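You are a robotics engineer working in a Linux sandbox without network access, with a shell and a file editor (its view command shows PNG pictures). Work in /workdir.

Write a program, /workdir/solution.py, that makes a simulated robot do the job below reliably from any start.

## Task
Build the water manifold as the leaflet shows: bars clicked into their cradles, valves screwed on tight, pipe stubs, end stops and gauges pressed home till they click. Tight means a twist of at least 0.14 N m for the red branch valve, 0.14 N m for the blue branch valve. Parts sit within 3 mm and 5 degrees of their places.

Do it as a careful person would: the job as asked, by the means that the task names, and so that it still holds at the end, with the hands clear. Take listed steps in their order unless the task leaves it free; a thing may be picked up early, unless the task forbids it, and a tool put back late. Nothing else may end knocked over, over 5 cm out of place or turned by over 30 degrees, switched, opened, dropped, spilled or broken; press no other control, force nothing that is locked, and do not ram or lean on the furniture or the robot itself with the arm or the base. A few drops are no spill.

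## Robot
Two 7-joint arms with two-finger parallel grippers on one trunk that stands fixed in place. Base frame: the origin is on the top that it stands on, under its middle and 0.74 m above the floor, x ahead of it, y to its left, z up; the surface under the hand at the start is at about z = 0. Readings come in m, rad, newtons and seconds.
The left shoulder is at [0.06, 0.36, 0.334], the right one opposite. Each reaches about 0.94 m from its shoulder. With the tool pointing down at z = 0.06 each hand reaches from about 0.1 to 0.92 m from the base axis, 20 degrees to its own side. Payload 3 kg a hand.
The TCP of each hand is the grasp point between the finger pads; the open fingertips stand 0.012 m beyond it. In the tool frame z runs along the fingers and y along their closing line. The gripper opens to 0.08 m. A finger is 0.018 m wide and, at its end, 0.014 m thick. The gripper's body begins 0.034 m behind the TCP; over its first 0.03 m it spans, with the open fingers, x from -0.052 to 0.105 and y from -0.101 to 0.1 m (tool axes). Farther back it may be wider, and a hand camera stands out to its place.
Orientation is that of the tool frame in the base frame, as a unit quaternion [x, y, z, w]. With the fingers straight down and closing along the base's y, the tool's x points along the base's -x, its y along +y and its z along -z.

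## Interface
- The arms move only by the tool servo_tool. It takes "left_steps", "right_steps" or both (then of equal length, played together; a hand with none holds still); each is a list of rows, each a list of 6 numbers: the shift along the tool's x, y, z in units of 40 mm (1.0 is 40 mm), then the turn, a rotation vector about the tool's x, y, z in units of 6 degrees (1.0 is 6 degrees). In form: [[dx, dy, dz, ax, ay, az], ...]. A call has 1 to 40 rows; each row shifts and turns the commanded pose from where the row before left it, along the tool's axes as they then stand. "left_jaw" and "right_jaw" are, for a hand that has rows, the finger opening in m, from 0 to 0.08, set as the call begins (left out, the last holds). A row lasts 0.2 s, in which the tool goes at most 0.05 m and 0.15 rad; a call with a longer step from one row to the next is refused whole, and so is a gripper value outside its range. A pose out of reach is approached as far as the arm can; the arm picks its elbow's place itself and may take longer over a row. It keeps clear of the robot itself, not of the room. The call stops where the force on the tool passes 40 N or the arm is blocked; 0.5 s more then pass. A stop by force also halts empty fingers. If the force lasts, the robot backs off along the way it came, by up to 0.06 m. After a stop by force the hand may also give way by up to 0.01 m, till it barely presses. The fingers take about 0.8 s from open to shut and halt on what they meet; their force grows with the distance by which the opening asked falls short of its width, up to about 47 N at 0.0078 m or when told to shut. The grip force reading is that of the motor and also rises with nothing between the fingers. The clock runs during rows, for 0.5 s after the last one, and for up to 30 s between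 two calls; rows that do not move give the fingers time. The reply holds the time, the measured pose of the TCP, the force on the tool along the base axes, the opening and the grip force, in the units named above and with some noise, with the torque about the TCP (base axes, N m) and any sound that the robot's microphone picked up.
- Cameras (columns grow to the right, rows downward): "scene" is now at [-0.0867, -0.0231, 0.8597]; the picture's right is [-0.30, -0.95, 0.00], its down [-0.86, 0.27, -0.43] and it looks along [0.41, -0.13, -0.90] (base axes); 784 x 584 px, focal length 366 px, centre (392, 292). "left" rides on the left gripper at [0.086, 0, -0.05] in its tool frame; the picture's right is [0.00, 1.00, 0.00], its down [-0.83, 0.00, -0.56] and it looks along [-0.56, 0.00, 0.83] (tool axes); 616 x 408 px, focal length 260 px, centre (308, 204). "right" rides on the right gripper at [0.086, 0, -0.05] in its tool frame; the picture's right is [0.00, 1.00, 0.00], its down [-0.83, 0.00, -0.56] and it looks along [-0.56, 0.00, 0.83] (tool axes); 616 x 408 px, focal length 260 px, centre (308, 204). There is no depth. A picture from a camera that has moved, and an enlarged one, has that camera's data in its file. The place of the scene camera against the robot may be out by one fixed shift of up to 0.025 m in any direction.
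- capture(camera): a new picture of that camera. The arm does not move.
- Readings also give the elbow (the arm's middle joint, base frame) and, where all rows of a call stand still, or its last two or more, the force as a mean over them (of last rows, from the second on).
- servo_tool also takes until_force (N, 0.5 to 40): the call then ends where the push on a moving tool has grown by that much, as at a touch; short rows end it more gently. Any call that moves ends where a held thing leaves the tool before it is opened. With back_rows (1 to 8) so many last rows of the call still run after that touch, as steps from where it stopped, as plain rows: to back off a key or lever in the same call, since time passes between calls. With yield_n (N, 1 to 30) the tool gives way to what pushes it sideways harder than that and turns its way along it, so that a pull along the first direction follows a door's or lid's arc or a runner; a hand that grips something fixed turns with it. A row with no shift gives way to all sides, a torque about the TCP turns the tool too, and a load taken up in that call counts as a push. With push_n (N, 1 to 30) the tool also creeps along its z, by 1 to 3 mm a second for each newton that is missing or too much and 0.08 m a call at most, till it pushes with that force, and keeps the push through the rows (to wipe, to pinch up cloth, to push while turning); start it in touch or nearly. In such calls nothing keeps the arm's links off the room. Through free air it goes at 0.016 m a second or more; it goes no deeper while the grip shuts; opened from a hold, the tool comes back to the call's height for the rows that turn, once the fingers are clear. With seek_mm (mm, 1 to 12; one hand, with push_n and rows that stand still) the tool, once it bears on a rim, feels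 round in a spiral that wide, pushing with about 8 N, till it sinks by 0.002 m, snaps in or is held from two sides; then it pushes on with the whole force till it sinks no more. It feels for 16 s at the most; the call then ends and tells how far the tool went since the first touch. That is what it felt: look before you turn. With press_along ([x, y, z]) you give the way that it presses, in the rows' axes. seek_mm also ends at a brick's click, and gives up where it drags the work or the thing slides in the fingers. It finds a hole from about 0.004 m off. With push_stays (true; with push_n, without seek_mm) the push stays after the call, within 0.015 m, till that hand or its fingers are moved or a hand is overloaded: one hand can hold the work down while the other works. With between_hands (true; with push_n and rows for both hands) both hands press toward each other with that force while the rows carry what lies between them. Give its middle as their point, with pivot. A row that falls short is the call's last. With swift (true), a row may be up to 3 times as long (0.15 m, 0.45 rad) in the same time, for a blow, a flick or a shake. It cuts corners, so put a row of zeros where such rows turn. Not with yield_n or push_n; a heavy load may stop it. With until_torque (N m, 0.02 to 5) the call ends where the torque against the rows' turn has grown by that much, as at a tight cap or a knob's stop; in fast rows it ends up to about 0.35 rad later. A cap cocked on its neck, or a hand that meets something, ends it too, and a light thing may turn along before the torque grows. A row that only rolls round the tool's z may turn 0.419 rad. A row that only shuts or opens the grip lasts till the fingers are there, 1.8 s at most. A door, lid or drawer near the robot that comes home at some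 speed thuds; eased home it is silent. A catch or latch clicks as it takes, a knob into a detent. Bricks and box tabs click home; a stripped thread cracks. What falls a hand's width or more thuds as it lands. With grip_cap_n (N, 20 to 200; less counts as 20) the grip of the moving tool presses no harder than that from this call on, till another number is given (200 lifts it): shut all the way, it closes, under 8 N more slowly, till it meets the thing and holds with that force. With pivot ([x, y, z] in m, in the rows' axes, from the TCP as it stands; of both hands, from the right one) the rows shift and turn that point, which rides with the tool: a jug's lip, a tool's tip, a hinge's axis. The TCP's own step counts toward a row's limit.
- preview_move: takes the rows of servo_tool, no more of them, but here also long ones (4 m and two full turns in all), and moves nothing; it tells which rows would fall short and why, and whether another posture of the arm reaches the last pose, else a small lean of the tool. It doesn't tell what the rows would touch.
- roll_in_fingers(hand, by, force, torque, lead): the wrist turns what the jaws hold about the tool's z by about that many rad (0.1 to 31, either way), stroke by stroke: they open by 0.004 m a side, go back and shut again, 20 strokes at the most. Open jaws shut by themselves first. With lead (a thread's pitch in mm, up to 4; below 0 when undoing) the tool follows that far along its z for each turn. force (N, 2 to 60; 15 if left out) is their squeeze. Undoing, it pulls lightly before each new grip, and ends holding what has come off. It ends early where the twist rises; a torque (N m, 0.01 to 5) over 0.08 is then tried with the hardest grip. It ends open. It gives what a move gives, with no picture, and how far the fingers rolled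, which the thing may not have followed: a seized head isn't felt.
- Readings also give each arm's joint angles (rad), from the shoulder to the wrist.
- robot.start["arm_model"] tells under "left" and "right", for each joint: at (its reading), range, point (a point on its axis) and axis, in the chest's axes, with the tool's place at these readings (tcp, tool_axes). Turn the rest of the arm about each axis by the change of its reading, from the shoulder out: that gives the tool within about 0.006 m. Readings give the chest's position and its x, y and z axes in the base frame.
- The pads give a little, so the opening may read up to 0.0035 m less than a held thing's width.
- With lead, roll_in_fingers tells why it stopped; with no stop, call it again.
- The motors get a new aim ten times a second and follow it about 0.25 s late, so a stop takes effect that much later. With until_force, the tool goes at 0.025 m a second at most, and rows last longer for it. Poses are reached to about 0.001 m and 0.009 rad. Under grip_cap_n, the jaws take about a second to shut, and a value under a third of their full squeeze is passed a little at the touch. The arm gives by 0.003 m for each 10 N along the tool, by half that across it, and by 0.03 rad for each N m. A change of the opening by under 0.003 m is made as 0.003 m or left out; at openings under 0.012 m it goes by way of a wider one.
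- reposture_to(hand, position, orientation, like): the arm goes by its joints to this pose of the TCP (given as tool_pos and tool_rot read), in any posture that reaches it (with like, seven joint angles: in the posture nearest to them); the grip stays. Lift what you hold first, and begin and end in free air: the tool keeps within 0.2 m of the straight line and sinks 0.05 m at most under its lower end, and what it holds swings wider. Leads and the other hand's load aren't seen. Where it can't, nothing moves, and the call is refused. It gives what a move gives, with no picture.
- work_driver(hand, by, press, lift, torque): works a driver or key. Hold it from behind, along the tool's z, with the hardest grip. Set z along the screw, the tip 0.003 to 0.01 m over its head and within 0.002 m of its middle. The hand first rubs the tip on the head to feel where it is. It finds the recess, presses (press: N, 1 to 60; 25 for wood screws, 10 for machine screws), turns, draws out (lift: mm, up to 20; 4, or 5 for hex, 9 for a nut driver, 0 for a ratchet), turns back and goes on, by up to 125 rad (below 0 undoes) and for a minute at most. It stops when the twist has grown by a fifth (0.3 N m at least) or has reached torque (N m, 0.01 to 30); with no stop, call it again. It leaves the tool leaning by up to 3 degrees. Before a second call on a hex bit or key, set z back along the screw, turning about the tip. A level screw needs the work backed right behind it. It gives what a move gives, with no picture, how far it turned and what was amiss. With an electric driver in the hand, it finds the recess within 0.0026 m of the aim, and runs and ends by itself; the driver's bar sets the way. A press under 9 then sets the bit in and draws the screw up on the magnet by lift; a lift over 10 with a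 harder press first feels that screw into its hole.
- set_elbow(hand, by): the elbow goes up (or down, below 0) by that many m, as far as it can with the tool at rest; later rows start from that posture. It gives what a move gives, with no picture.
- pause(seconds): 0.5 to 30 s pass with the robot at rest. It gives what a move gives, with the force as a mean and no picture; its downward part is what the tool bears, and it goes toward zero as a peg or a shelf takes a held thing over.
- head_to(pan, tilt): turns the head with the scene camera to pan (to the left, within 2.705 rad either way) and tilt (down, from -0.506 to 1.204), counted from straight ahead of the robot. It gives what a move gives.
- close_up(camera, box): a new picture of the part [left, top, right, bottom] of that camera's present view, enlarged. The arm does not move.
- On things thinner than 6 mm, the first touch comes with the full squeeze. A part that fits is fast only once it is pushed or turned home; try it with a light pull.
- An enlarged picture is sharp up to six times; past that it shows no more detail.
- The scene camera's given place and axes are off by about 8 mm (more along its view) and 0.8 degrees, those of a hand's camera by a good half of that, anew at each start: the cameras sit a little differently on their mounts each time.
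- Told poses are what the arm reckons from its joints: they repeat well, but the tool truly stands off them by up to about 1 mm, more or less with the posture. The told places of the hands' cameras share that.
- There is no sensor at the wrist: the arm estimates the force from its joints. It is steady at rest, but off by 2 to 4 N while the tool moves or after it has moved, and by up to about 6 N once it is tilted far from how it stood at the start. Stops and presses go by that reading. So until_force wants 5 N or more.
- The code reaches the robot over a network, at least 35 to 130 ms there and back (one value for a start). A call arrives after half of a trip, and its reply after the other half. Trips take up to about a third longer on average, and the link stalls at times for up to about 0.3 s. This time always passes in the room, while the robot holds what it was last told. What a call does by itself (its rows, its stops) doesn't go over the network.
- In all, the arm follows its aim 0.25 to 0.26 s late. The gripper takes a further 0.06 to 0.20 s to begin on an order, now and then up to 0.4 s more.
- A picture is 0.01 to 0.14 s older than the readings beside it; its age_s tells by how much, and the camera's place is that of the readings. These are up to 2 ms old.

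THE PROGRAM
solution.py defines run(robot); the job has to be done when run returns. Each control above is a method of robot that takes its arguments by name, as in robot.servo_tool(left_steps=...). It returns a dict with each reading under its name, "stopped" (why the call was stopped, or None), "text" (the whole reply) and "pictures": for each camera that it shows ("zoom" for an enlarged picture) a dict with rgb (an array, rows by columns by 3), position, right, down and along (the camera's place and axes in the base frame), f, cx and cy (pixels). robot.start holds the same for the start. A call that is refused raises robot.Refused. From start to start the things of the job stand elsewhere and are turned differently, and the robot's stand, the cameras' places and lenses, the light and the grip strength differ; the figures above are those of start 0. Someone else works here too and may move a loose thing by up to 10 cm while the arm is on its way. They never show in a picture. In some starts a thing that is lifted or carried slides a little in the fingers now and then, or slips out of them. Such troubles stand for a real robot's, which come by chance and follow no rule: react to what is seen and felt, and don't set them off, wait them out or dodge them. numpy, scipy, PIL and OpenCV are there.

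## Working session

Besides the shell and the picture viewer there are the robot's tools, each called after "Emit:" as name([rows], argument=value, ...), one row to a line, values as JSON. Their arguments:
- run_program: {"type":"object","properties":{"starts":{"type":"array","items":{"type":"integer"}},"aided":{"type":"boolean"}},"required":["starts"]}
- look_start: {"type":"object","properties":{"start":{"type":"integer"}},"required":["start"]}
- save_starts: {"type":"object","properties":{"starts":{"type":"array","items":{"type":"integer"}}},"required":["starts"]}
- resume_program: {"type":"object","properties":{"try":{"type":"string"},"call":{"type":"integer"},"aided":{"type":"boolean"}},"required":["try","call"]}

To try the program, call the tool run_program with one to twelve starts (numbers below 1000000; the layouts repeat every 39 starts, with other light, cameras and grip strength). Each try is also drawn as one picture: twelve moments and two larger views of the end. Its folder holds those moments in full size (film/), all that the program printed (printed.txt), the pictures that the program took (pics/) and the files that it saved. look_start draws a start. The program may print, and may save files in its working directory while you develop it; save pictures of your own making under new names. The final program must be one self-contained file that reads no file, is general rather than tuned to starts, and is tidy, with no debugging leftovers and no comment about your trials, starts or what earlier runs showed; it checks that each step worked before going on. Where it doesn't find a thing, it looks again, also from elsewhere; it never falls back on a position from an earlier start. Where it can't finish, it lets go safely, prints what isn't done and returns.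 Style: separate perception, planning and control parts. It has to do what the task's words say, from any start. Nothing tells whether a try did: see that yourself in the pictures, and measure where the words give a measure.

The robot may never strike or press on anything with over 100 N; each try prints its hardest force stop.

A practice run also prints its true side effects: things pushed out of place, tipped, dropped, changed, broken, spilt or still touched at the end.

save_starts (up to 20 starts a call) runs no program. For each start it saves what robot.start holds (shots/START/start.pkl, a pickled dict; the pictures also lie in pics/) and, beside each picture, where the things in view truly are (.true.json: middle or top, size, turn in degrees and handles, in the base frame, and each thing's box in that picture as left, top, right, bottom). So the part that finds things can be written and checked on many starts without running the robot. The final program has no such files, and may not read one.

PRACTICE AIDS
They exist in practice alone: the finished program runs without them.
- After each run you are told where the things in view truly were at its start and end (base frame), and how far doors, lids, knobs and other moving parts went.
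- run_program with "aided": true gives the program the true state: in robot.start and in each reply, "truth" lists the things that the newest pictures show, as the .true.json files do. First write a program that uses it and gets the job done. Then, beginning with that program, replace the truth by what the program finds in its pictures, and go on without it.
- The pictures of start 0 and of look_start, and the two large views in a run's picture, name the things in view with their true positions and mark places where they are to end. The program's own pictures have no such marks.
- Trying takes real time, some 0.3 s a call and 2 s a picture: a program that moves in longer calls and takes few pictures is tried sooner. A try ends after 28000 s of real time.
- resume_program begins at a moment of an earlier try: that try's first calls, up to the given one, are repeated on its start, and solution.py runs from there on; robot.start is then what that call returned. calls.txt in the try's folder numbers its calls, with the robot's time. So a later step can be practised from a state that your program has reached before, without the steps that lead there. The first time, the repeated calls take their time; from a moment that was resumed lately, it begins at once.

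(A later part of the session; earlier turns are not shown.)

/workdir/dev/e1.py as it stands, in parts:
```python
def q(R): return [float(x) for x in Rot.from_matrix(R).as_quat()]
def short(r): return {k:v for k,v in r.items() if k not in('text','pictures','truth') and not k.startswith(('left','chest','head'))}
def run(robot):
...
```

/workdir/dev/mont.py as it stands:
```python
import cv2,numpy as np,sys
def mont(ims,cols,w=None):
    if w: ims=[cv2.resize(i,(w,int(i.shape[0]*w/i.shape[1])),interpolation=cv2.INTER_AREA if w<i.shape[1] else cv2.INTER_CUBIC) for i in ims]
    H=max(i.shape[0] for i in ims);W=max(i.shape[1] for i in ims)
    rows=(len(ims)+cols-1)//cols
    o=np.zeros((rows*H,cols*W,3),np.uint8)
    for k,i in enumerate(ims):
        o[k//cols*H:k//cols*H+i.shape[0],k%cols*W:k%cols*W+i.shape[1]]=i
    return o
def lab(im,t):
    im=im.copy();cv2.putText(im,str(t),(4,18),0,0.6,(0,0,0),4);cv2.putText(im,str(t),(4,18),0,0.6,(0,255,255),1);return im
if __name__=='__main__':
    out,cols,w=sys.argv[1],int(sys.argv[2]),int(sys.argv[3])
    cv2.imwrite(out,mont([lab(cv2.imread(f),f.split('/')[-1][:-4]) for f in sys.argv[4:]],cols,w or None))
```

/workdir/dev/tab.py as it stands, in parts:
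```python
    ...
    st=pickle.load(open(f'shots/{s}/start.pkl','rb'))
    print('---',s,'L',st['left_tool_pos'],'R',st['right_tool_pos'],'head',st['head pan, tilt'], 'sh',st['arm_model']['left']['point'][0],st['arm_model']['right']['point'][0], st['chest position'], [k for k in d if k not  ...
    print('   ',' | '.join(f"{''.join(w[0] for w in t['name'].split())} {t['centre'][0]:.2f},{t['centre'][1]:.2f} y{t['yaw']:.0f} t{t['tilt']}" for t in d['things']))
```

View /workdir/v/a.png

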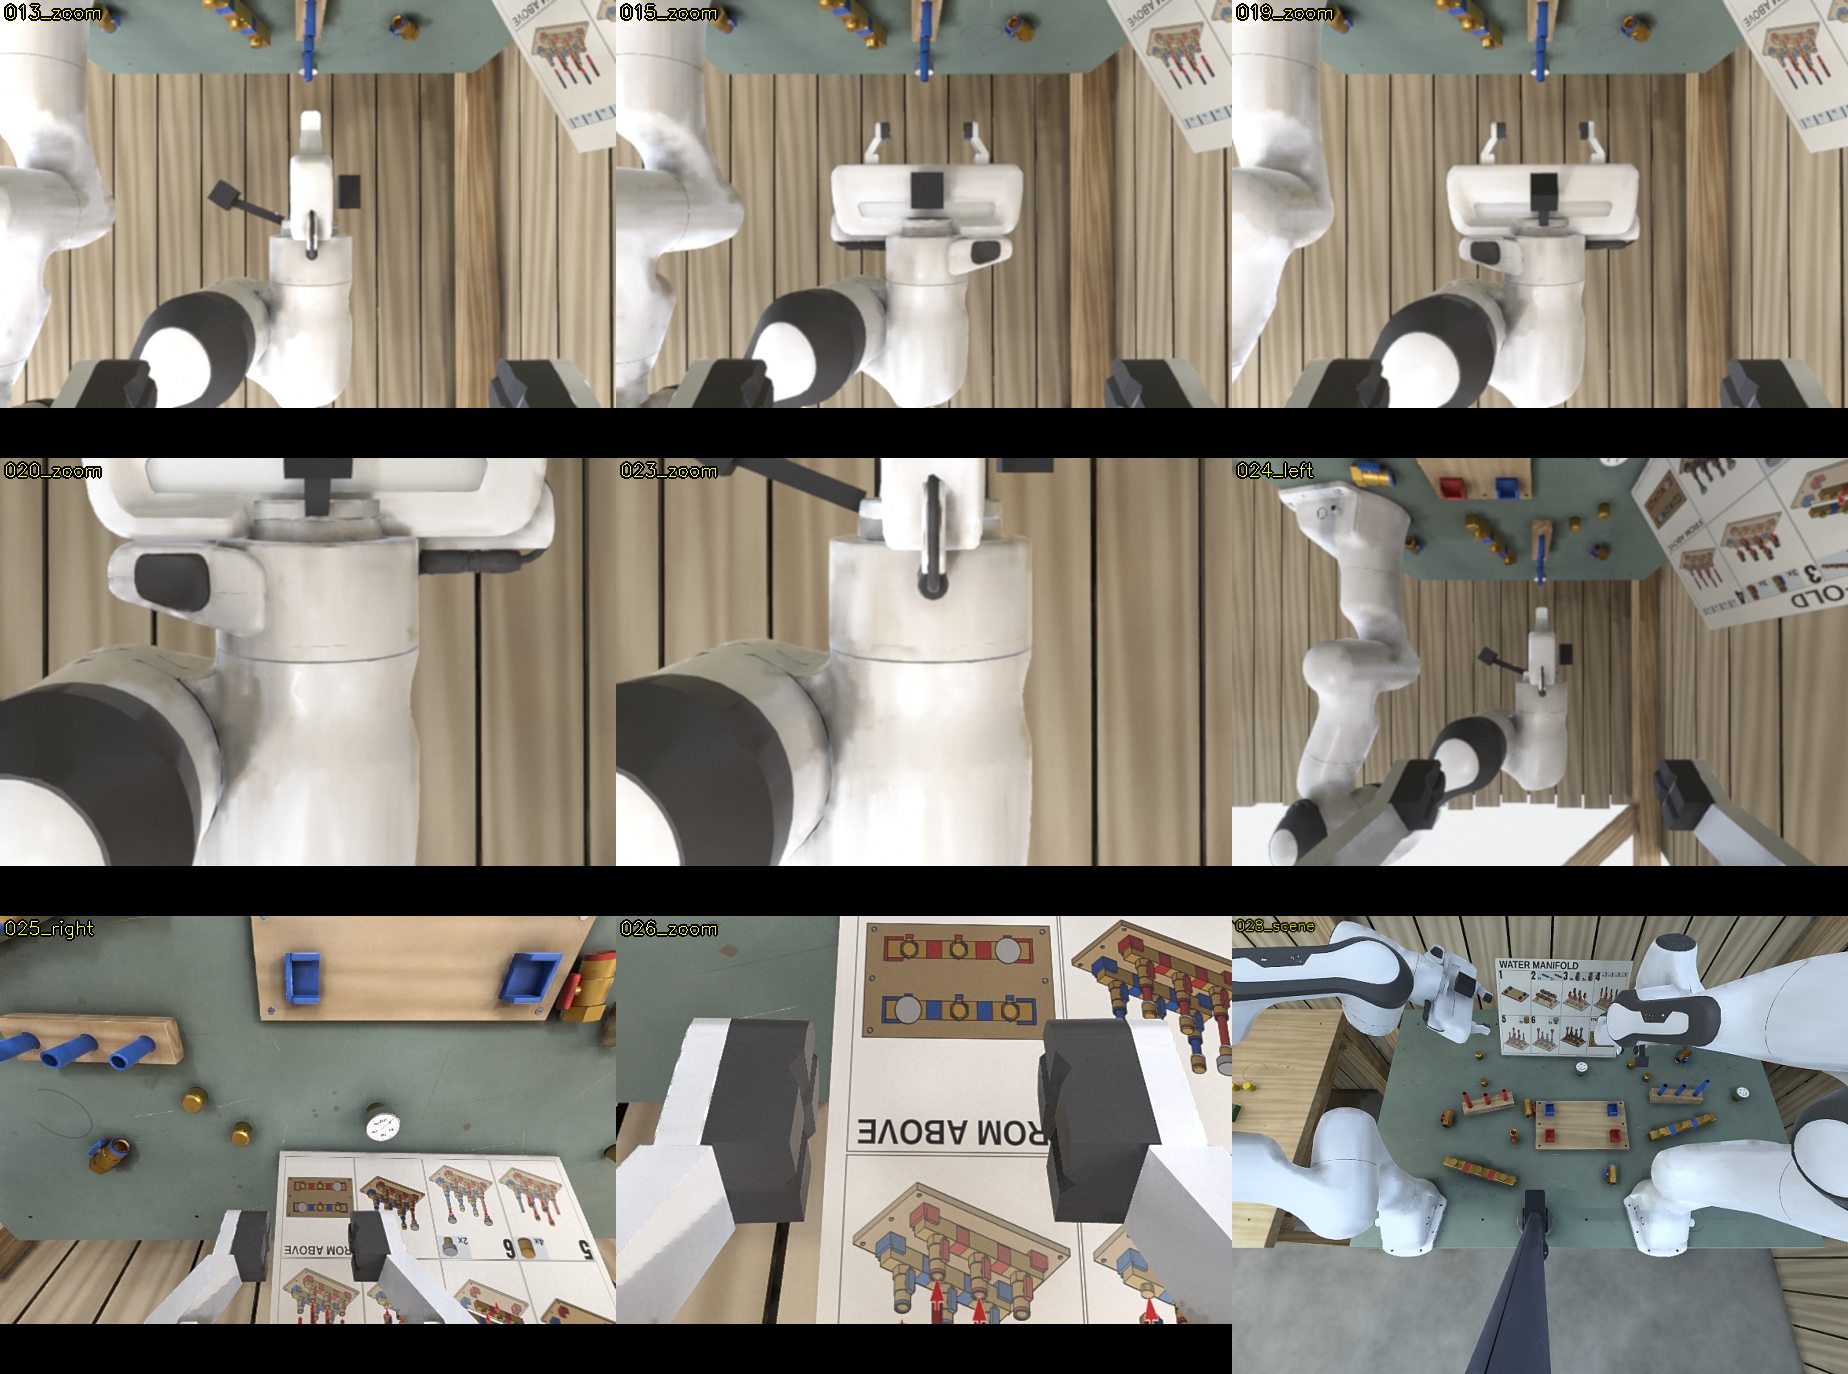

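```bash
cd /workdir && python3 -c "
import sys;sys.path.insert(0,'dev')
from mont import *
ims=[lab(cv2.imread(f'shots/{s}/pics/000_scene.png'),s) for s in (4,21,34,19,16,22)]
cv2.imwrite(f'v/a.png',mont(ims,3,640))
"
```

```text
(no output)
```

View /workdir/v/a.png

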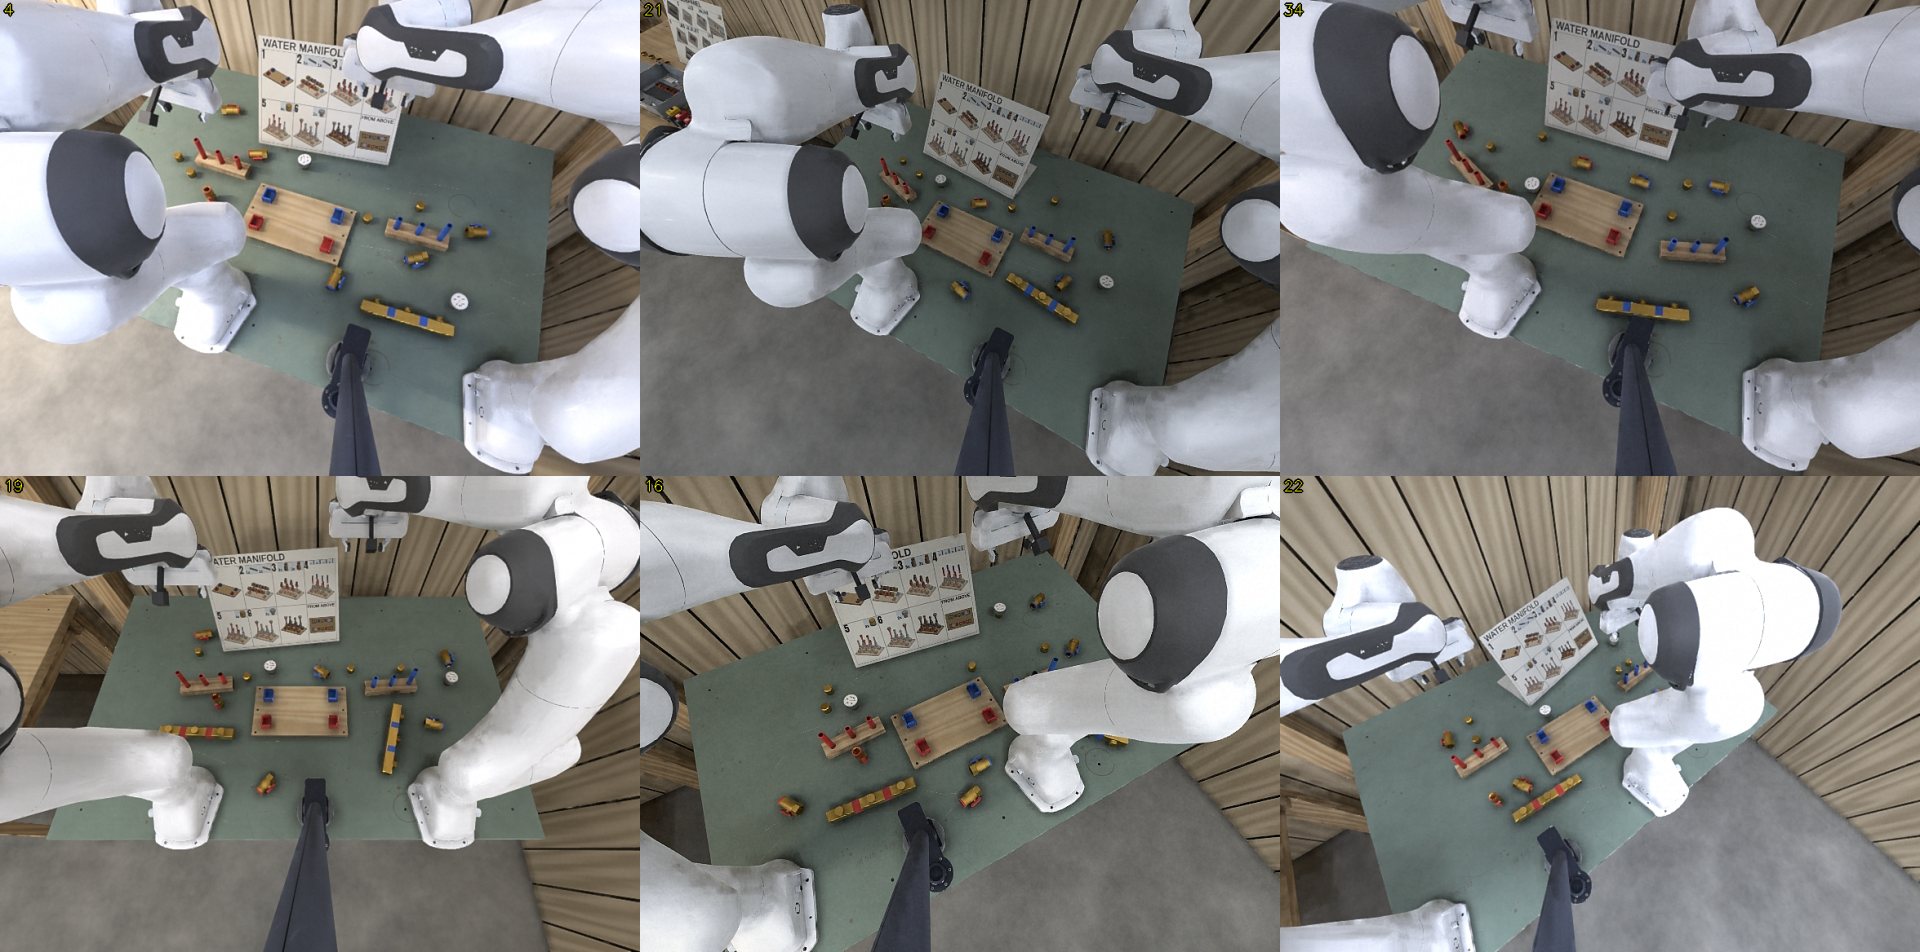

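```bash
cd /workdir && mkdir -p src && cat > src/00_head.py <<'EOF'
"""Builds the water manifold of the leaflet with a two-armed robot."""
import itertools
from dataclasses import dataclass, field

import cv2
import numpy as np
from scipy.spatial.transform import Rotation

MM = 0.001
DEG = np.pi / 180
HANDS = ("left", "right")
EX, EY, EZ = np.eye(3)


# ======================================================================================
# Geometry
# ======================================================================================

def unit(v):
    v = np.asarray(v, float)
    return v / np.maximum(np.linalg.norm(v, axis=-1, keepdims=True), 1e-12)


def wrap(angle):
    return (angle + np.pi) % (2 * np.pi) - np.pi


def rot(axis, angle):
    """Rotation matrices about one unit axis, for one angle or an array of them."""
    k = np.array([[0, -axis[2], axis[1]], [axis[2], 0, -axis[0]], [-axis[1], axis[0], 0]])
    a = np.asarray(angle, float)[..., None, None]
    return np.eye(3) + np.sin(a) * k + (1 - np.cos(a)) * (k @ k)


def frame(R=np.eye(3), p=(0, 0, 0)):
    """4 x 4 poses from rotations and positions."""
    R, p = np.asarray(R, float), np.asarray(p, float)
    T = np.zeros(np.broadcast_shapes(R.shape[:-2], p.shape[:-1]) + (4, 4))
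    T[..., :3, :3], T[..., :3, 3], T[..., 3, 3] = R, p, 1
    return T


def shift(x=0.0, y=0.0, z=0.0):
    return frame(p=(x, y, z))


def spin(axis, angle, point=(0, 0, 0)):
    """Poses that turn about the line through a point."""
    R = rot(axis, angle)
    return frame(R, np.asarray(point, float) - R @ np.asarray(point, float))


def twist(v):
    """The pose of a small step: three shifts and a rotation vector."""
    return frame(Rotation.from_rotvec(v[3:]).as_matrix(), v[:3])


def inverse(T):
    Rt = np.swapaxes(T[..., :3, :3], -1, -2)
    return frame(Rt, -(Rt @ T[..., :3, 3:])[..., 0])


def carry(T, points):
    """Points (n x 3, or a single one) moved by one pose or a stack of poses."""
    points = np.asarray(points, float)
    if points.ndim == 1:
        return T[..., :3, :3] @ points + T[..., :3, 3]
    return points @ np.swapaxes(T[..., :3, :3], -1, -2) + T[..., None, :3, 3]


def rotvec(R):
    return Rotation.from_matrix(R).as_rotvec()


def gap(A, B):
    """Distance and angle between two poses."""
    return np.linalg.norm(A[:3, 3] - B[:3, 3]), np.linalg.norm(rotvec(A[:3, :3].T @ B[:3, :3]))


def between(A, B, n):
    """n poses on the straight way from A to B, the last being B."""
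    s = np.arange(1, n + 1)[:, None] / n
    turn = Rotation.from_rotvec(s * rotvec(A[:3, :3].T @ B[:3, :3])).as_matrix()
    return frame(A[:3, :3] @ turn, A[:3, 3] + s * (B[:3, 3] - A[:3, 3]))


def heading(v):
    return np.arctan2(v[1], v[0])


def flat(angle):
    return np.array([np.cos(angle), np.sin(angle), 0.0])


def pointing_down(yaw):
    """Tool axes with the fingers straight down; the hand camera looks toward the yaw."""
    return rot(EZ, yaw) @ np.diag([-1.0, 1.0, -1.0])
EOF
cat > src/40_kin.py <<'EOF'


# ======================================================================================
# Planning: the arms
# ======================================================================================

def angle_about(axis, u, v):
    """The turn about the axis that brings u to v."""
    dot = (u * v).sum(-1) - (u @ axis) * (v @ axis)
    return np.arctan2(np.cross(u, v) @ axis, dot)


def two_turns(a, b, u, v, side):
    """Angles with rot(a) rot(b) u = v for crossing axes, and whether they exist."""
    c = a @ b
    alpha = (c * (u @ b) - v @ a) / (c * c - 1)
    beta = (c * (v @ a) - u @ b) / (c * c - 1)
    rest = ((u * u).sum(-1) - alpha ** 2 - beta ** 2 - 2 * alpha * beta * c) / (1 - c * c)
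    gamma = side * np.sqrt(np.maximum(rest, 0))
    z = alpha[..., None] * a + beta[..., None] * b + gamma[..., None] * np.cross(a, b)
    return angle_about(a, z, v), angle_about(b, u, z), rest > 0


class Arm:
    """Kinematics of one arm, from the model that the robot gives."""

    def __init__(self, start, hand):
        model = start["arm_model"][hand]
        chest = frame(np.array(start["chest axes"]).T, start["chest position"])
        self.side = 1 if hand == "left" else -1
        self.rest = np.array(model["at"])
        self.low, self.high = np.array(model["range"]).T
        self.points = carry(chest, model["point"])
        self.axes = unit(np.array(model["axis"]) @ chest[:3, :3].T)
        axes = Rotation.from_matrix(np.array(model["tool_axes"]).T).as_matrix()
        self.tool = chest @ frame(axes, model["tcp"])
        self.shoulder = self.points[0]

    def links(self, q):
        """How each of the seven links stands moved from the model's posture."""
        q = np.asarray(q, float)
        T, out = np.eye(4), []
        for i in range(7):
            T = T @ spin(self.axes[i], q[..., i] - self.rest[i], self.points[i])
            out.append(T)
        return out

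    def tool_pose(self, q):
        return self.links(q)[-1] @ self.tool

    def postures(self, poses, last_joint=None):
        """All postures for a stack of tool poses, the last joint sampled: (pose index, q)."""
        a, p = self.axes, self.points
        shoulder, wrist = p[0], p[4]
        if last_joint is None:
            last_joint = np.linspace(self.low[6] + 0.05, self.high[6] - 0.05, 72)
        t7 = np.broadcast_to(last_joint - self.rest[6], (len(poses), np.shape(last_joint)[-1]))
        G = (poses @ inverse(self.tool))[:, None] @ spin(a[6], -t7, p[6])
        index = np.repeat(np.arange(len(poses)), t7.shape[1])
        G, t7 = G.reshape(-1, 4, 4), t7.ravel()
        u, v = wrist - p[3], shoulder - p[3]
        ru, rv = np.linalg.norm(np.cross(u, a[3])), np.linalg.norm(np.cross(v, a[3]))
        span = ((carry(G, wrist) - shoulder) ** 2).sum(-1) - ((u - v) @ a[3]) ** 2
        cosine = (ru ** 2 + rv ** 2 - span) / (2 * ru * rv)
        t4 = angle_about(a[3], u, v) - np.arccos(np.clip(cosine, -1, 1))
        t4 = self.within_range(t4, 3)
        keep = (np.abs(cosine) < 1) & (t4 + self.rest[3] < self.high[3])
        index, G, t4, t7 = index[keep], G[keep], t4[keep], t7[keep]
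        seen_from_forearm = carry(spin(a[3], -t4, p[3]), shoulder) - wrist
        seen_from_hand = carry(inverse(G), shoulder) - wrist
        found = []
        for wrist_side in (1, -1):
            t5, t6, real = two_turns(a[4], a[5], seen_from_hand, seen_from_forearm, wrist_side)
            R = G[:, :3, :3] @ rot(a[5], -t6) @ rot(a[4], -t5) @ rot(a[3], -t4)
            for shoulder_side in (1, -1):
                t1, t2, _ = two_turns(a[0], a[1], a[2], R @ a[2], shoulder_side)
                t3 = angle_about(a[2], a[3], rot(a[1], -t2) @ rot(a[0], -t1) @ R @ a[3])
                t = self.within_range(np.stack([t1, t2, t3, t4, t5, t6, t7], -1), slice(None))
                ok = real & (t + self.rest < self.high).all(-1)
                found.append((index[ok], t[ok] + self.rest))
        return np.concatenate([f[0] for f in found]), np.concatenate([f[1] for f in found])

    def within_range(self, turn, joint):
        floor = self.low[joint] - self.rest[joint]
        return (turn - floor) % (2 * np.pi) + floor

    def margin(self, q):
        return np.minimum(q - self.low, self.high - q).min(-1)
EOF
cat > dev/t_kin.py <<'EOF'
import pickle,time
exec(open('src/00_head.py').read());exec(open('src/40_kin.py').read())
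st=pickle.load(open('shots/0/start.pkl','rb'))
rng=np.random.default_rng(0)
for h in HANDS:
    A=Arm(st,h)
    q=rng.uniform(A.low,A.high,(200,7));q[:,3]=rng.uniform(.6,3,200)
    T=A.tool_pose(q)
    t=time.time();i,Q=A.postures(T,q[:,6:7]);print(time.time()-t,len(i))
    print(np.sort([np.abs(Q[i==k]-q[k]).max(1).min() if (i==k).any() else 9 for k in range(200)])[[0,100,190,199]])
    t=time.time();i,Q=A.postures(T);print(time.time()-t,len(i),np.abs(A.tool_pose(Q)-T[i]).max())
    for s in (1,3,4,21):
        s2=pickle.load(open(f'shots/{s}/start.pkl','rb'))
        print(A.tool_pose(s2[h+'_joint angles'])[:3,3]-s2[h+'_tool_pos'])
    print(A.tool_pose(np.array([0,0,0,1.57,0,1.57,0])).round(3))
EOF
python3 dev/t_kin.py
```

```text
0.0016896724700927734 520
[1.40128876e-06 3.12889418e-04 5.23457086e-03 9.00000000e+00]
0.02990412712097168 11253 0.00010726978482500371
[ 3.81707592e-04 -8.46055856e-05 -1.45693492e-04]
[-0.00039964 -0.00012967 -0.0001371 ]
[-7.40623885e-04 -1.43728610e-06  1.37489858e-04]
[-0.00036799  0.00028671 -0.00027046]
[[-1.    -0.     0.001  0.615]
 [-0.     1.     0.     0.36 ]
 [-0.001  0.    -1.     0.526]
 [ 0.     0.     0.     1.   ]]
0.0016095638275146484 522
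[2.86240733e-06 2.13506051e-04 1.58545987e-03 1.06789344e-02]
0.030182838439941406 12072 8.797921363046246e-05
[-2.63451126e-05 -3.68324758e-06 -9.87823780e-04]
[ 2.92640057e-04  5.82867408e-04 -6.52727457e-06]
[ 0.000452   -0.00038868  0.00043569]
[ 5.36607675e-04 -4.10688514e-04 -7.07135324e-05]
[[-1.    -0.     0.001  0.615]
 [-0.     1.     0.    -0.36 ]
 [-0.001  0.    -1.     0.526]
 [ 0.     0.     0.     1.   ]]
```

```bash
cd /workdir && cat > dev/ortho.py <<'EOF'
import pickle,cv2,numpy as np,sys
sys.path.insert(0,'dev')
from mont import *
def ortho(p,z,x0,x1,y0,y1,res):
    xs=np.arange(x1,x0,-res);ys=np.arange(y1,y0,-res)
    X,Y=np.meshgrid(xs,ys,indexing='ij');P=np.stack([X,Y,np.full_like(X,z)],-1)-p['position']
    d=P@p['along'];u=p['cx']+p['f']*(P@p['right'])/d;v=p['cy']+p['f']*(P@p['down'])/d
    u[d<=0]=-1
    im=cv2.remap(np.ascontiguousarray(p['rgb'][...,::-1]),u.astype('f4'),v.astype('f4'),cv2.INTER_LINEAR)
    return im
def grid(im,x0,x1,y0,y1,res,st=0.2):
    for x in np.arange(np.ceil(x0/st)*st,x1,st):
        r=int((x1-x)/res);cv2.line(im,(0,r),(8,r),(0,255,255));cv2.putText(im,f'{x:.1f}',(10,r+4),0,0.35,(0,255,255))
    for y in np.arange(np.ceil(y0/st)*st,y1,st):
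        c=int((y1-y)/res);cv2.line(im,(c,im.shape[0]-8),(c,im.shape[0]),(0,255,255));cv2.putText(im,f'{y:.1f}',(c-10,im.shape[0]-10),0,0.35,(0,255,255))
    return im
if __name__=='__main__':
    ims=[]
    for s in (19,21,22):
        p=pickle.load(open(f'shots/{s}/start.pkl','rb'))['pictures']['scene']
        for z in (0,-0.74):
            a=(-0.6,1.2,-1.7,1.5,0.004)
            ims.append(lab(grid(ortho(p,z,*a),*a),f'{s} z{z}'))
    cv2.imwrite('v/a.png',mont(ims,2))
EOF
python3 dev/ortho.py
```

```text
(no output)
```

View /workdir/v/a.png

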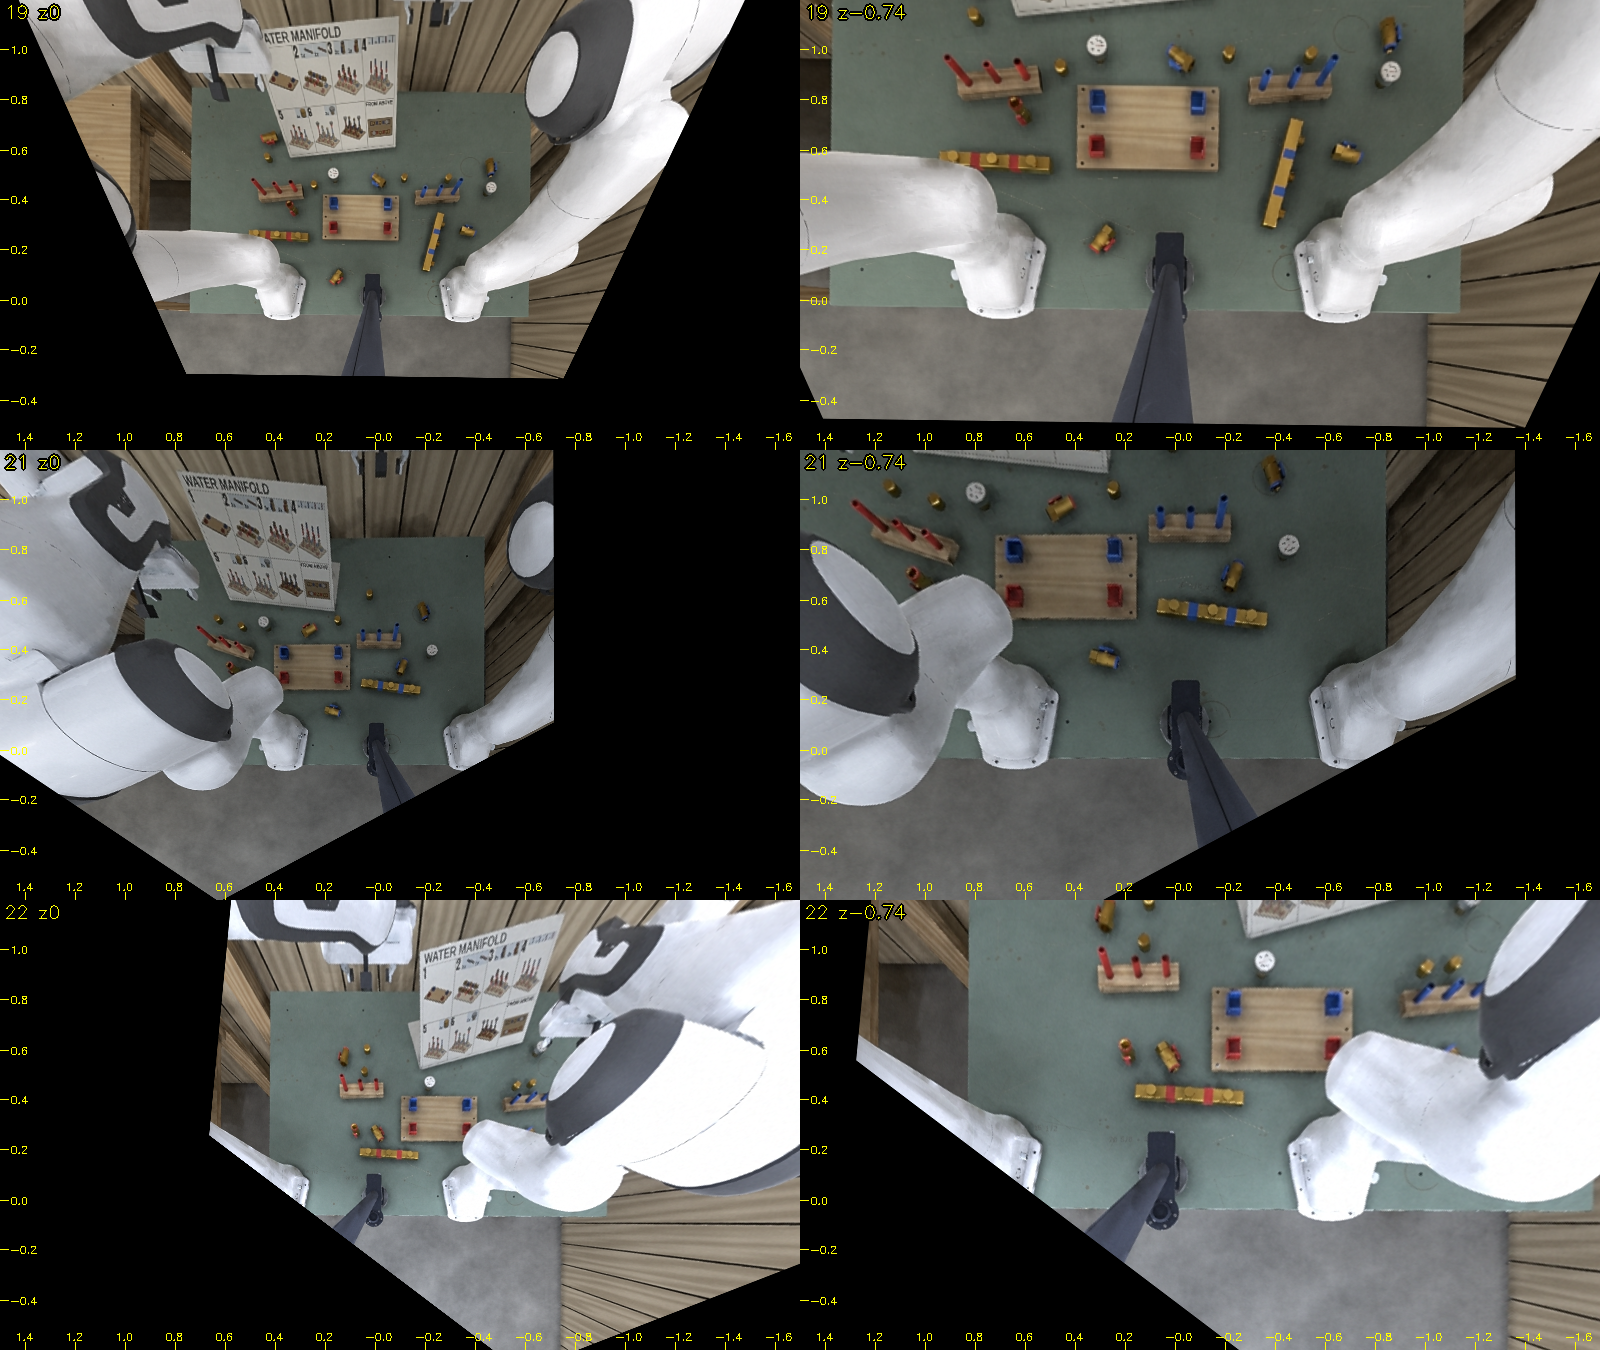

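```bash
cd /workdir && cat > dev/e2.py <<'EOF'

import pickle,time
def run(robot):
    t0=time.time()
    st=robot.start; arms={h:Arm(st,h) for h in HANDS}; last=st; log=[]; truth=[]
    def note(r):
        for t in r.get('truth',[]):
            if not any(u['name']==t['name'] and np.linalg.norm(np.subtract(u['centre'],t['centre']))<0.005 for u in truth): truth.append(t)
    note(st)
    CAM=np.array([0.086,0,-0.05])
    def go(h,head,r,z,pitch):
        nonlocal last
        A=arms[h]; R=pointing_down(head)@rot(EY,pitch)
        p=A.shoulder*[1,1,0]+r*flat(head)+z*EZ-R@CAM
        i,Q=A.postures(frame(R,p)[None])
        c=(Q[:,2]**2+Q[:,4]**2+(Q[:,0]+A.side*head)**2)-A.margin(Q).clip(0,.3)*5
        q=Q[c.argmin()]
        try:
            last=robot.reposture_to(hand=h,position=p.tolist(),orientation=Rotation.from_matrix(R).as_quat().tolist(),like=q.tolist())
            print(h,round(head,2),last['t'],last['stopped'],'dq',(last[h+'_joint angles']-q).round(3),q.round(2))
        except robot.Refused as e: print('REFUSED',h,head,e)
        last=robot.pause(seconds=0.5)
    def snap(cam,box=None):
        r=robot.close_up(camera=cam,box=box) if box else robot.capture(camera=cam)
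        note(r); log.append((cam,box,{k:v for k,v in last.items() if k.startswith(('left','right'))}))
    for h in HANDS:
        s=arms[h].side
        go(h,s*0.3,0.3,0.5,0.593)
    for h in HANDS:
        s=arms[h].side
        for head,r in ((-0.75,0.42),(0.25,0.42),(1.3,0.27)):
            go(h,s*head,r,0.5,0.593); snap(h)
    robot.head_to(pan=st['head pan, tilt'][0]*0.6,tilt=1.1)
    snap('scene'); snap('scene',[280,60,520,240])
    pickle.dump(dict(log=log,truth=truth,start={k:v for k,v in st.items() if k!='pictures'}),open('survey.pkl','wb'))
    print(len(truth),time.time()-t0)
EOF
cat src/00_head.py src/40_kin.py dev/e2.py > solution.py
```

```text
(no output)
```

Emit:
run_program(starts=[0,21], aided=true)

```text
start 0: the program ran to its end; ended at 32 s after 25 calls; force stops 0; side effects: none; picture: runs/007_start0/film.png
truly, at the start (base frame, m): hot manifold bar middle [0.15, 0.171, 0.02], turned -107.0 degrees; red branch valve middle [0.371, 0.022, 0.014], turned -170.0 degrees; long red pipe stub middle [0.374, 0.219, 0.055], turned -76.0 degrees; pressure gauge middle [0.522, -0.159, 0.02], turned -81.0 degrees; red branch valve middle [0.259, 0.068, 0.029], turned -90.0 degrees; short red pipe stub middle [0.388, 0.16, 0.04], turned -76.0 degrees; end stop middle [0.476, 0.183, 0.013], turned -71.0 degrees; red branch valve middle [0.334, 0.294, 0.014], turned -5.0 degrees; short red pipe stub middle [0.402, 0.102, 0.04], turned -76.0 degrees; end stop middle [0.592, 0.208, 0.013], turned -99.0 degrees; cold manifold bar middle [0.302, -0.477, 0.02], turned -72.0 degrees; blue branch valve middle [0.143, -0.232, 0.014], turned -10.0 degrees; short blue pipe stub middle [0.423, -0.42, 0.04], turned -92.0 degrees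; end stop middle [0.498, -0.392, 0.013], turned -95.0 degrees; blue branch valve middle [0.587, -0.538, 0.014], turned 129.0 degrees; short blue pipe stub middle [0.422, -0.48, 0.04], turned -92.0 degrees
truly, at the end (base frame, m): hot manifold bar middle [0.15, 0.171, 0.02], turned -107.0 degrees; red branch valve middle [0.371, 0.022, 0.014], turned -170.0 degrees; long red pipe stub middle [0.374, 0.219, 0.055], turned -76.0 degrees; pressure gauge middle [0.522, -0.159, 0.02], turned -81.0 degrees; red branch valve middle [0.259, 0.068, 0.029], turned -90.0 degrees; short red pipe stub middle [0.388, 0.16, 0.04], turned -76.0 degrees; end stop middle [0.476, 0.183, 0.013], turned -71.0 degrees; red branch valve middle [0.334, 0.294, 0.014], turned -5.0 degrees; short red pipe stub middle [0.402, 0.102, 0.04], turned -76.0 degrees; end stop middle [0.592, 0.208, 0.013], turned -99.0 degrees; cold manifold bar middle [0.302, -0.477, 0.02], turned -72.0 degrees; blue branch valve middle [0.143, -0.232, 0.014], turned -10.0 degrees; short blue pipe stub middle [0.423, -0.42, 0.04], turned -92.0 degrees; end stop middle [0.498, -0.392, 0.013], turned -95.0 degrees; blue branch valve middle [0.587, -0.538, 0.014], turned 129.0 degrees; short blue pipe stub middle [0.422, -0.48, 0.04], turned -92.0 degrees
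left 0.3 2.4 None dq [ 0.028  0.003 -0.027 -0.    -0.004 -0.     0.003] [-0.45 -0.28  0.14  2.13  0.02  1.88 -0.03]
right -0.3 5.4 None dq [ 0.025 -0.    -0.022  0.002 -0.004 -0.004  0.003] [-0.46 -0.28  0.14  2.13  0.02  1.88 -0.03]
left -0.75 9.7 None dq [-0.097 -0.004  0.103 -0.001 -0.007 -0.001  0.012] [ 1.16  0.11 -0.43  1.71  0.03  1.93 -0.03]
left 0.25 13.2 None dq [ 0.002 -0.001 -0.003  0.001 -0.002 -0.001  0.002] [ 0.16  0.11 -0.43  1.71  0.03  1.93 -0.03]
left 1.3 17.6 None dq [ 0.055  0.002 -0.049  0.    -0.009 -0.002  0.012] [-1.42 -0.37  0.1   2.22  0.02  1.88 -0.03]
right 0.75 22.0 None dq [-0.063 -0.     0.065 -0.003 -0.005  0.002  0.005] [ 1.16  0.11 -0.43  1.71  0.03  1.93 -0.03]
right -0.25 25.4 None dq [ 0.023  0.005 -0.026 -0.003  0.002  0.002 -0.005] [ 0.16  0.11 -0.43  1.71  0.03  1.93 -0.03]
right -1.3 29.8 None dq [ 0.054 -0.001 -0.045  0.001 -0.009 -0.003  0.014] [-1.42 -0.37  0.1   2.22  0.02  1.88 -0.03]
16 20.287301063537598

start 21: the program ran to its end; ended at 33 s after 25 calls; force stops 0; side effects: none; picture: runs/007_start21/film.png
truly, at the start (base frame, m): hot manifold bar middle [0.173, 0.589, 0.02], turned -59.0 degrees; red branch valve middle [0.46, 0.261, 0.014], turned -57.0 degrees; long red pipe stub middle [0.41, 0.627, 0.055], turned -108.0 degrees; pressure gauge middle [0.474, 0.428, 0.02], turned 37.0 degrees; red branch valve middle [0.297, 0.551, 0.029], turned -122.0 degrees; short red pipe stub middle [0.391, 0.57, 0.04], turned -108.0 degrees; end stop middle [0.473, 0.525, 0.013], turned -81.0 degrees; red branch valve middle [0.341, 0.727, 0.014], turned 38.0 degrees; short red pipe stub middle [0.372, 0.513, 0.04], turned -108.0 degrees; end stop middle [0.503, 0.62, 0.013], turned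 -169.0 degrees; cold manifold bar middle [0.232, -0.058, 0.02], turned -98.0 degrees; blue branch valve middle [0.142, 0.167, 0.014], turned -104.0 degrees; short blue pipe stub middle [0.413, 0.048, 0.04], turned -90.0 degrees; end stop middle [0.494, 0.147, 0.013], turned -90.0 degrees; blue branch valve middle [0.526, -0.189, 0.014], turned -161.0 degrees; short blue pipe stub middle [0.413, -0.012, 0.04], turned -90.0 degrees
truly, at the end (base frame, m): hot manifold bar middle [0.173, 0.589, 0.02], turned -59.0 degrees; red branch valve middle [0.46, 0.261, 0.014], turned -57.0 degrees; long red pipe stub middle [0.41, 0.627, 0.055], turned -108.0 degrees; pressure gauge middle [0.474, 0.428, 0.02], turned 37.0 degrees; red branch valve middle [0.297, 0.551, 0.029], turned -122.0 degrees; short red pipe stub middle [0.391, 0.57, 0.04], turned -108.0 degrees; end stop middle [0.473, 0.525, 0.013], turned -81.0 degrees; red branch valve middle [0.341, 0.727, 0.014], turned 38.0 degrees; short red pipe stub middle [0.372, 0.513, 0.04], turned -108.0 degrees; end stop middle [0.503, 0.62, 0.013], turned -169.0 degrees; cold manifold bar middle [0.232, -0.058, 0.02], turned -98.0 degrees; blue branch valve middle [0.142, 0.167, 0.014], turned -104.0 degrees; short blue pipe stub middle [0.413, 0.048, 0.04], turned -90.0 degrees; end stop middle [0.494, 0.147, 0.013], turned -90.0 degrees; blue branch valve middle [0.526, -0.189, 0.014], turned -161.0 degrees; short blue pipe stub middle [0.413, -0.012, 0.04], turned -90.0 degrees
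left 0.3 1.9 None dq [ 0.003 -0.001 -0.003 -0.     0.001 -0.002  0.002] [-0.46 -0.28  0.14  2.13  0.02  1.88 -0.03]
right -0.3 5.2 None dq [ 0.022  0.002 -0.022 -0.    -0.003 -0.     0.005] [-0.46 -0.28  0.14  2.13  0.02  1.88 -0.03]
left -0.75 9.6 None dq [-0.155 -0.004  0.163 -0.004 -0.009  0.004  0.017] [ 1.16  0.11 -0.43  1.71  0.03  1.93 -0.03]
left 0.25 13.4 None dq [ 0.094  0.006 -0.104 -0.001  0.009  0.002 -0.014] [ 0.16  0.11 -0.43  1.71  0.03  1.93 -0.03]
left 1.3 18.0 None dq [ 0.055  0.    -0.049  0.001 -0.01  -0.002  0.016] [-1.42 -0.37  0.1   2.22  0.02  1.88 -0.03]
right 0.75 22.5 None dq [-0.168 -0.005  0.178 -0.001 -0.01  -0.     0.016] [ 1.16  0.11 -0.43  1.71  0.03  1.93 -0.03]
right -0.25 26.1 None dq [ 0.069  0.005 -0.075 -0.003  0.008  0.002 -0.007] [ 0.16  0.11 -0.43  1.71  0.03  1.93 -0.03]
right -1.3 30.0 stopped (right hand): the arm was blocked; the commanded pose is now the measured one dq [ 0.323  0.079 -0.122 -0.084 -0.002  0.009  0.012] [-1.42 -0.37  0.1   2.22  0.02  1.88 -0.03]
17 21.465656518936157
```

```bash
cd /workdir; ls runs runs/*start21 runs/*start21/pics; cat runs/*start21/printed.txt
```

```text
runs:
002_start1
004_start0
005_start0
006_start0
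007_start0
007_start21

runs/007_start21:
calls.txt
film
film.png
pics
printed.txt
solution.py
survey.pkl

runs/007_start21/pics:
000_left.json
000_left.png
000_right.json
000_right.png
000_scene.json
000_scene.png
009_left.json
009_left.png
012_left.json
012_left.png
016_left.json
016_left.png
020_right.json
020_right.png
023_right.json
023_right.png
027_right.json
027_right.png
029_scene.json
029_scene.png
030_zoom.json
030_zoom.png
left 0.3 1.9 None dq [ 0.003 -0.001 -0.003 -0.     0.001 -0.002  0.002] [-0.46 -0.28  0.14  2.13  0.02  1.88 -0.03]
right -0.3 5.2 None dq [ 0.022  0.002 -0.022 -0.    -0.003 -0.     0.005] [-0.46 -0.28  0.14  2.13  0.02  1.88 -0.03]
left -0.75 9.6 None dq [-0.155 -0.004  0.163 -0.004 -0.009  0.004  0.017] [ 1.16  0.11 -0.43  1.71  0.03  1.93 -0.03]
left 0.25 13.4 None dq [ 0.094  0.006 -0.104 -0.001  0.009  0.002 -0.014] [ 0.16  0.11 -0.43  1.71  0.03  1.93 -0.03]
left 1.3 18.0 None dq [ 0.055  0.    -0.049  0.001 -0.01  -0.002  0.016] [-1.42 -0.37  0.1   2.22  0.02  1.88 -0.03]
right 0.75 22.5 None dq [-0.168 -0.005  0.178 -0.001 -0.01  -0.     0.016] [ 1.16  0.11 -0.43  1.71  0.03  1.93 -0.03]
right -0.25 26.1 None dq [ 0.069  0.005 -0.075 -0.003  0.008  0.002 -0.007] [ 0.16  0.11 -0.43  1.71  0.03  1.93 -0.03]
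right -1.3 30.0 stopped (right hand): the arm was blocked; the commanded pose is now the measured one dq [ 0.323  0.079 -0.122 -0.084 -0.002  0.009  0.012] [-1.42 -0.37  0.1   2.22  0.02  1.88 -0.03]
17 21.465656518936157
```

```bash
cd /workdir && P=runs/007_start21; python3 dev/mont.py v/a.png 3 616 $P/pics/009_left.png $P/pics/012_left.png $P/pics/016_left.png $P/pics/020_right.png $P/pics/023_right.png $P/pics/027_right.png $P/pics/029_scene.png $P/pics/030_zoom.png $P/film/11*.png; cat $P/pics/027_right.json
```

```text
{"position": [0.1885, -0.6241, 0.5065], "right": [0.8901, 0.4547, 0.0307], "down": [0.4549, -0.8906, 0.0005], "along": [0.0277, 0.0136, -0.9996], "f": 260.5, "cx": 308.0, "cy": 204.0, "age_s": 0.045}
```

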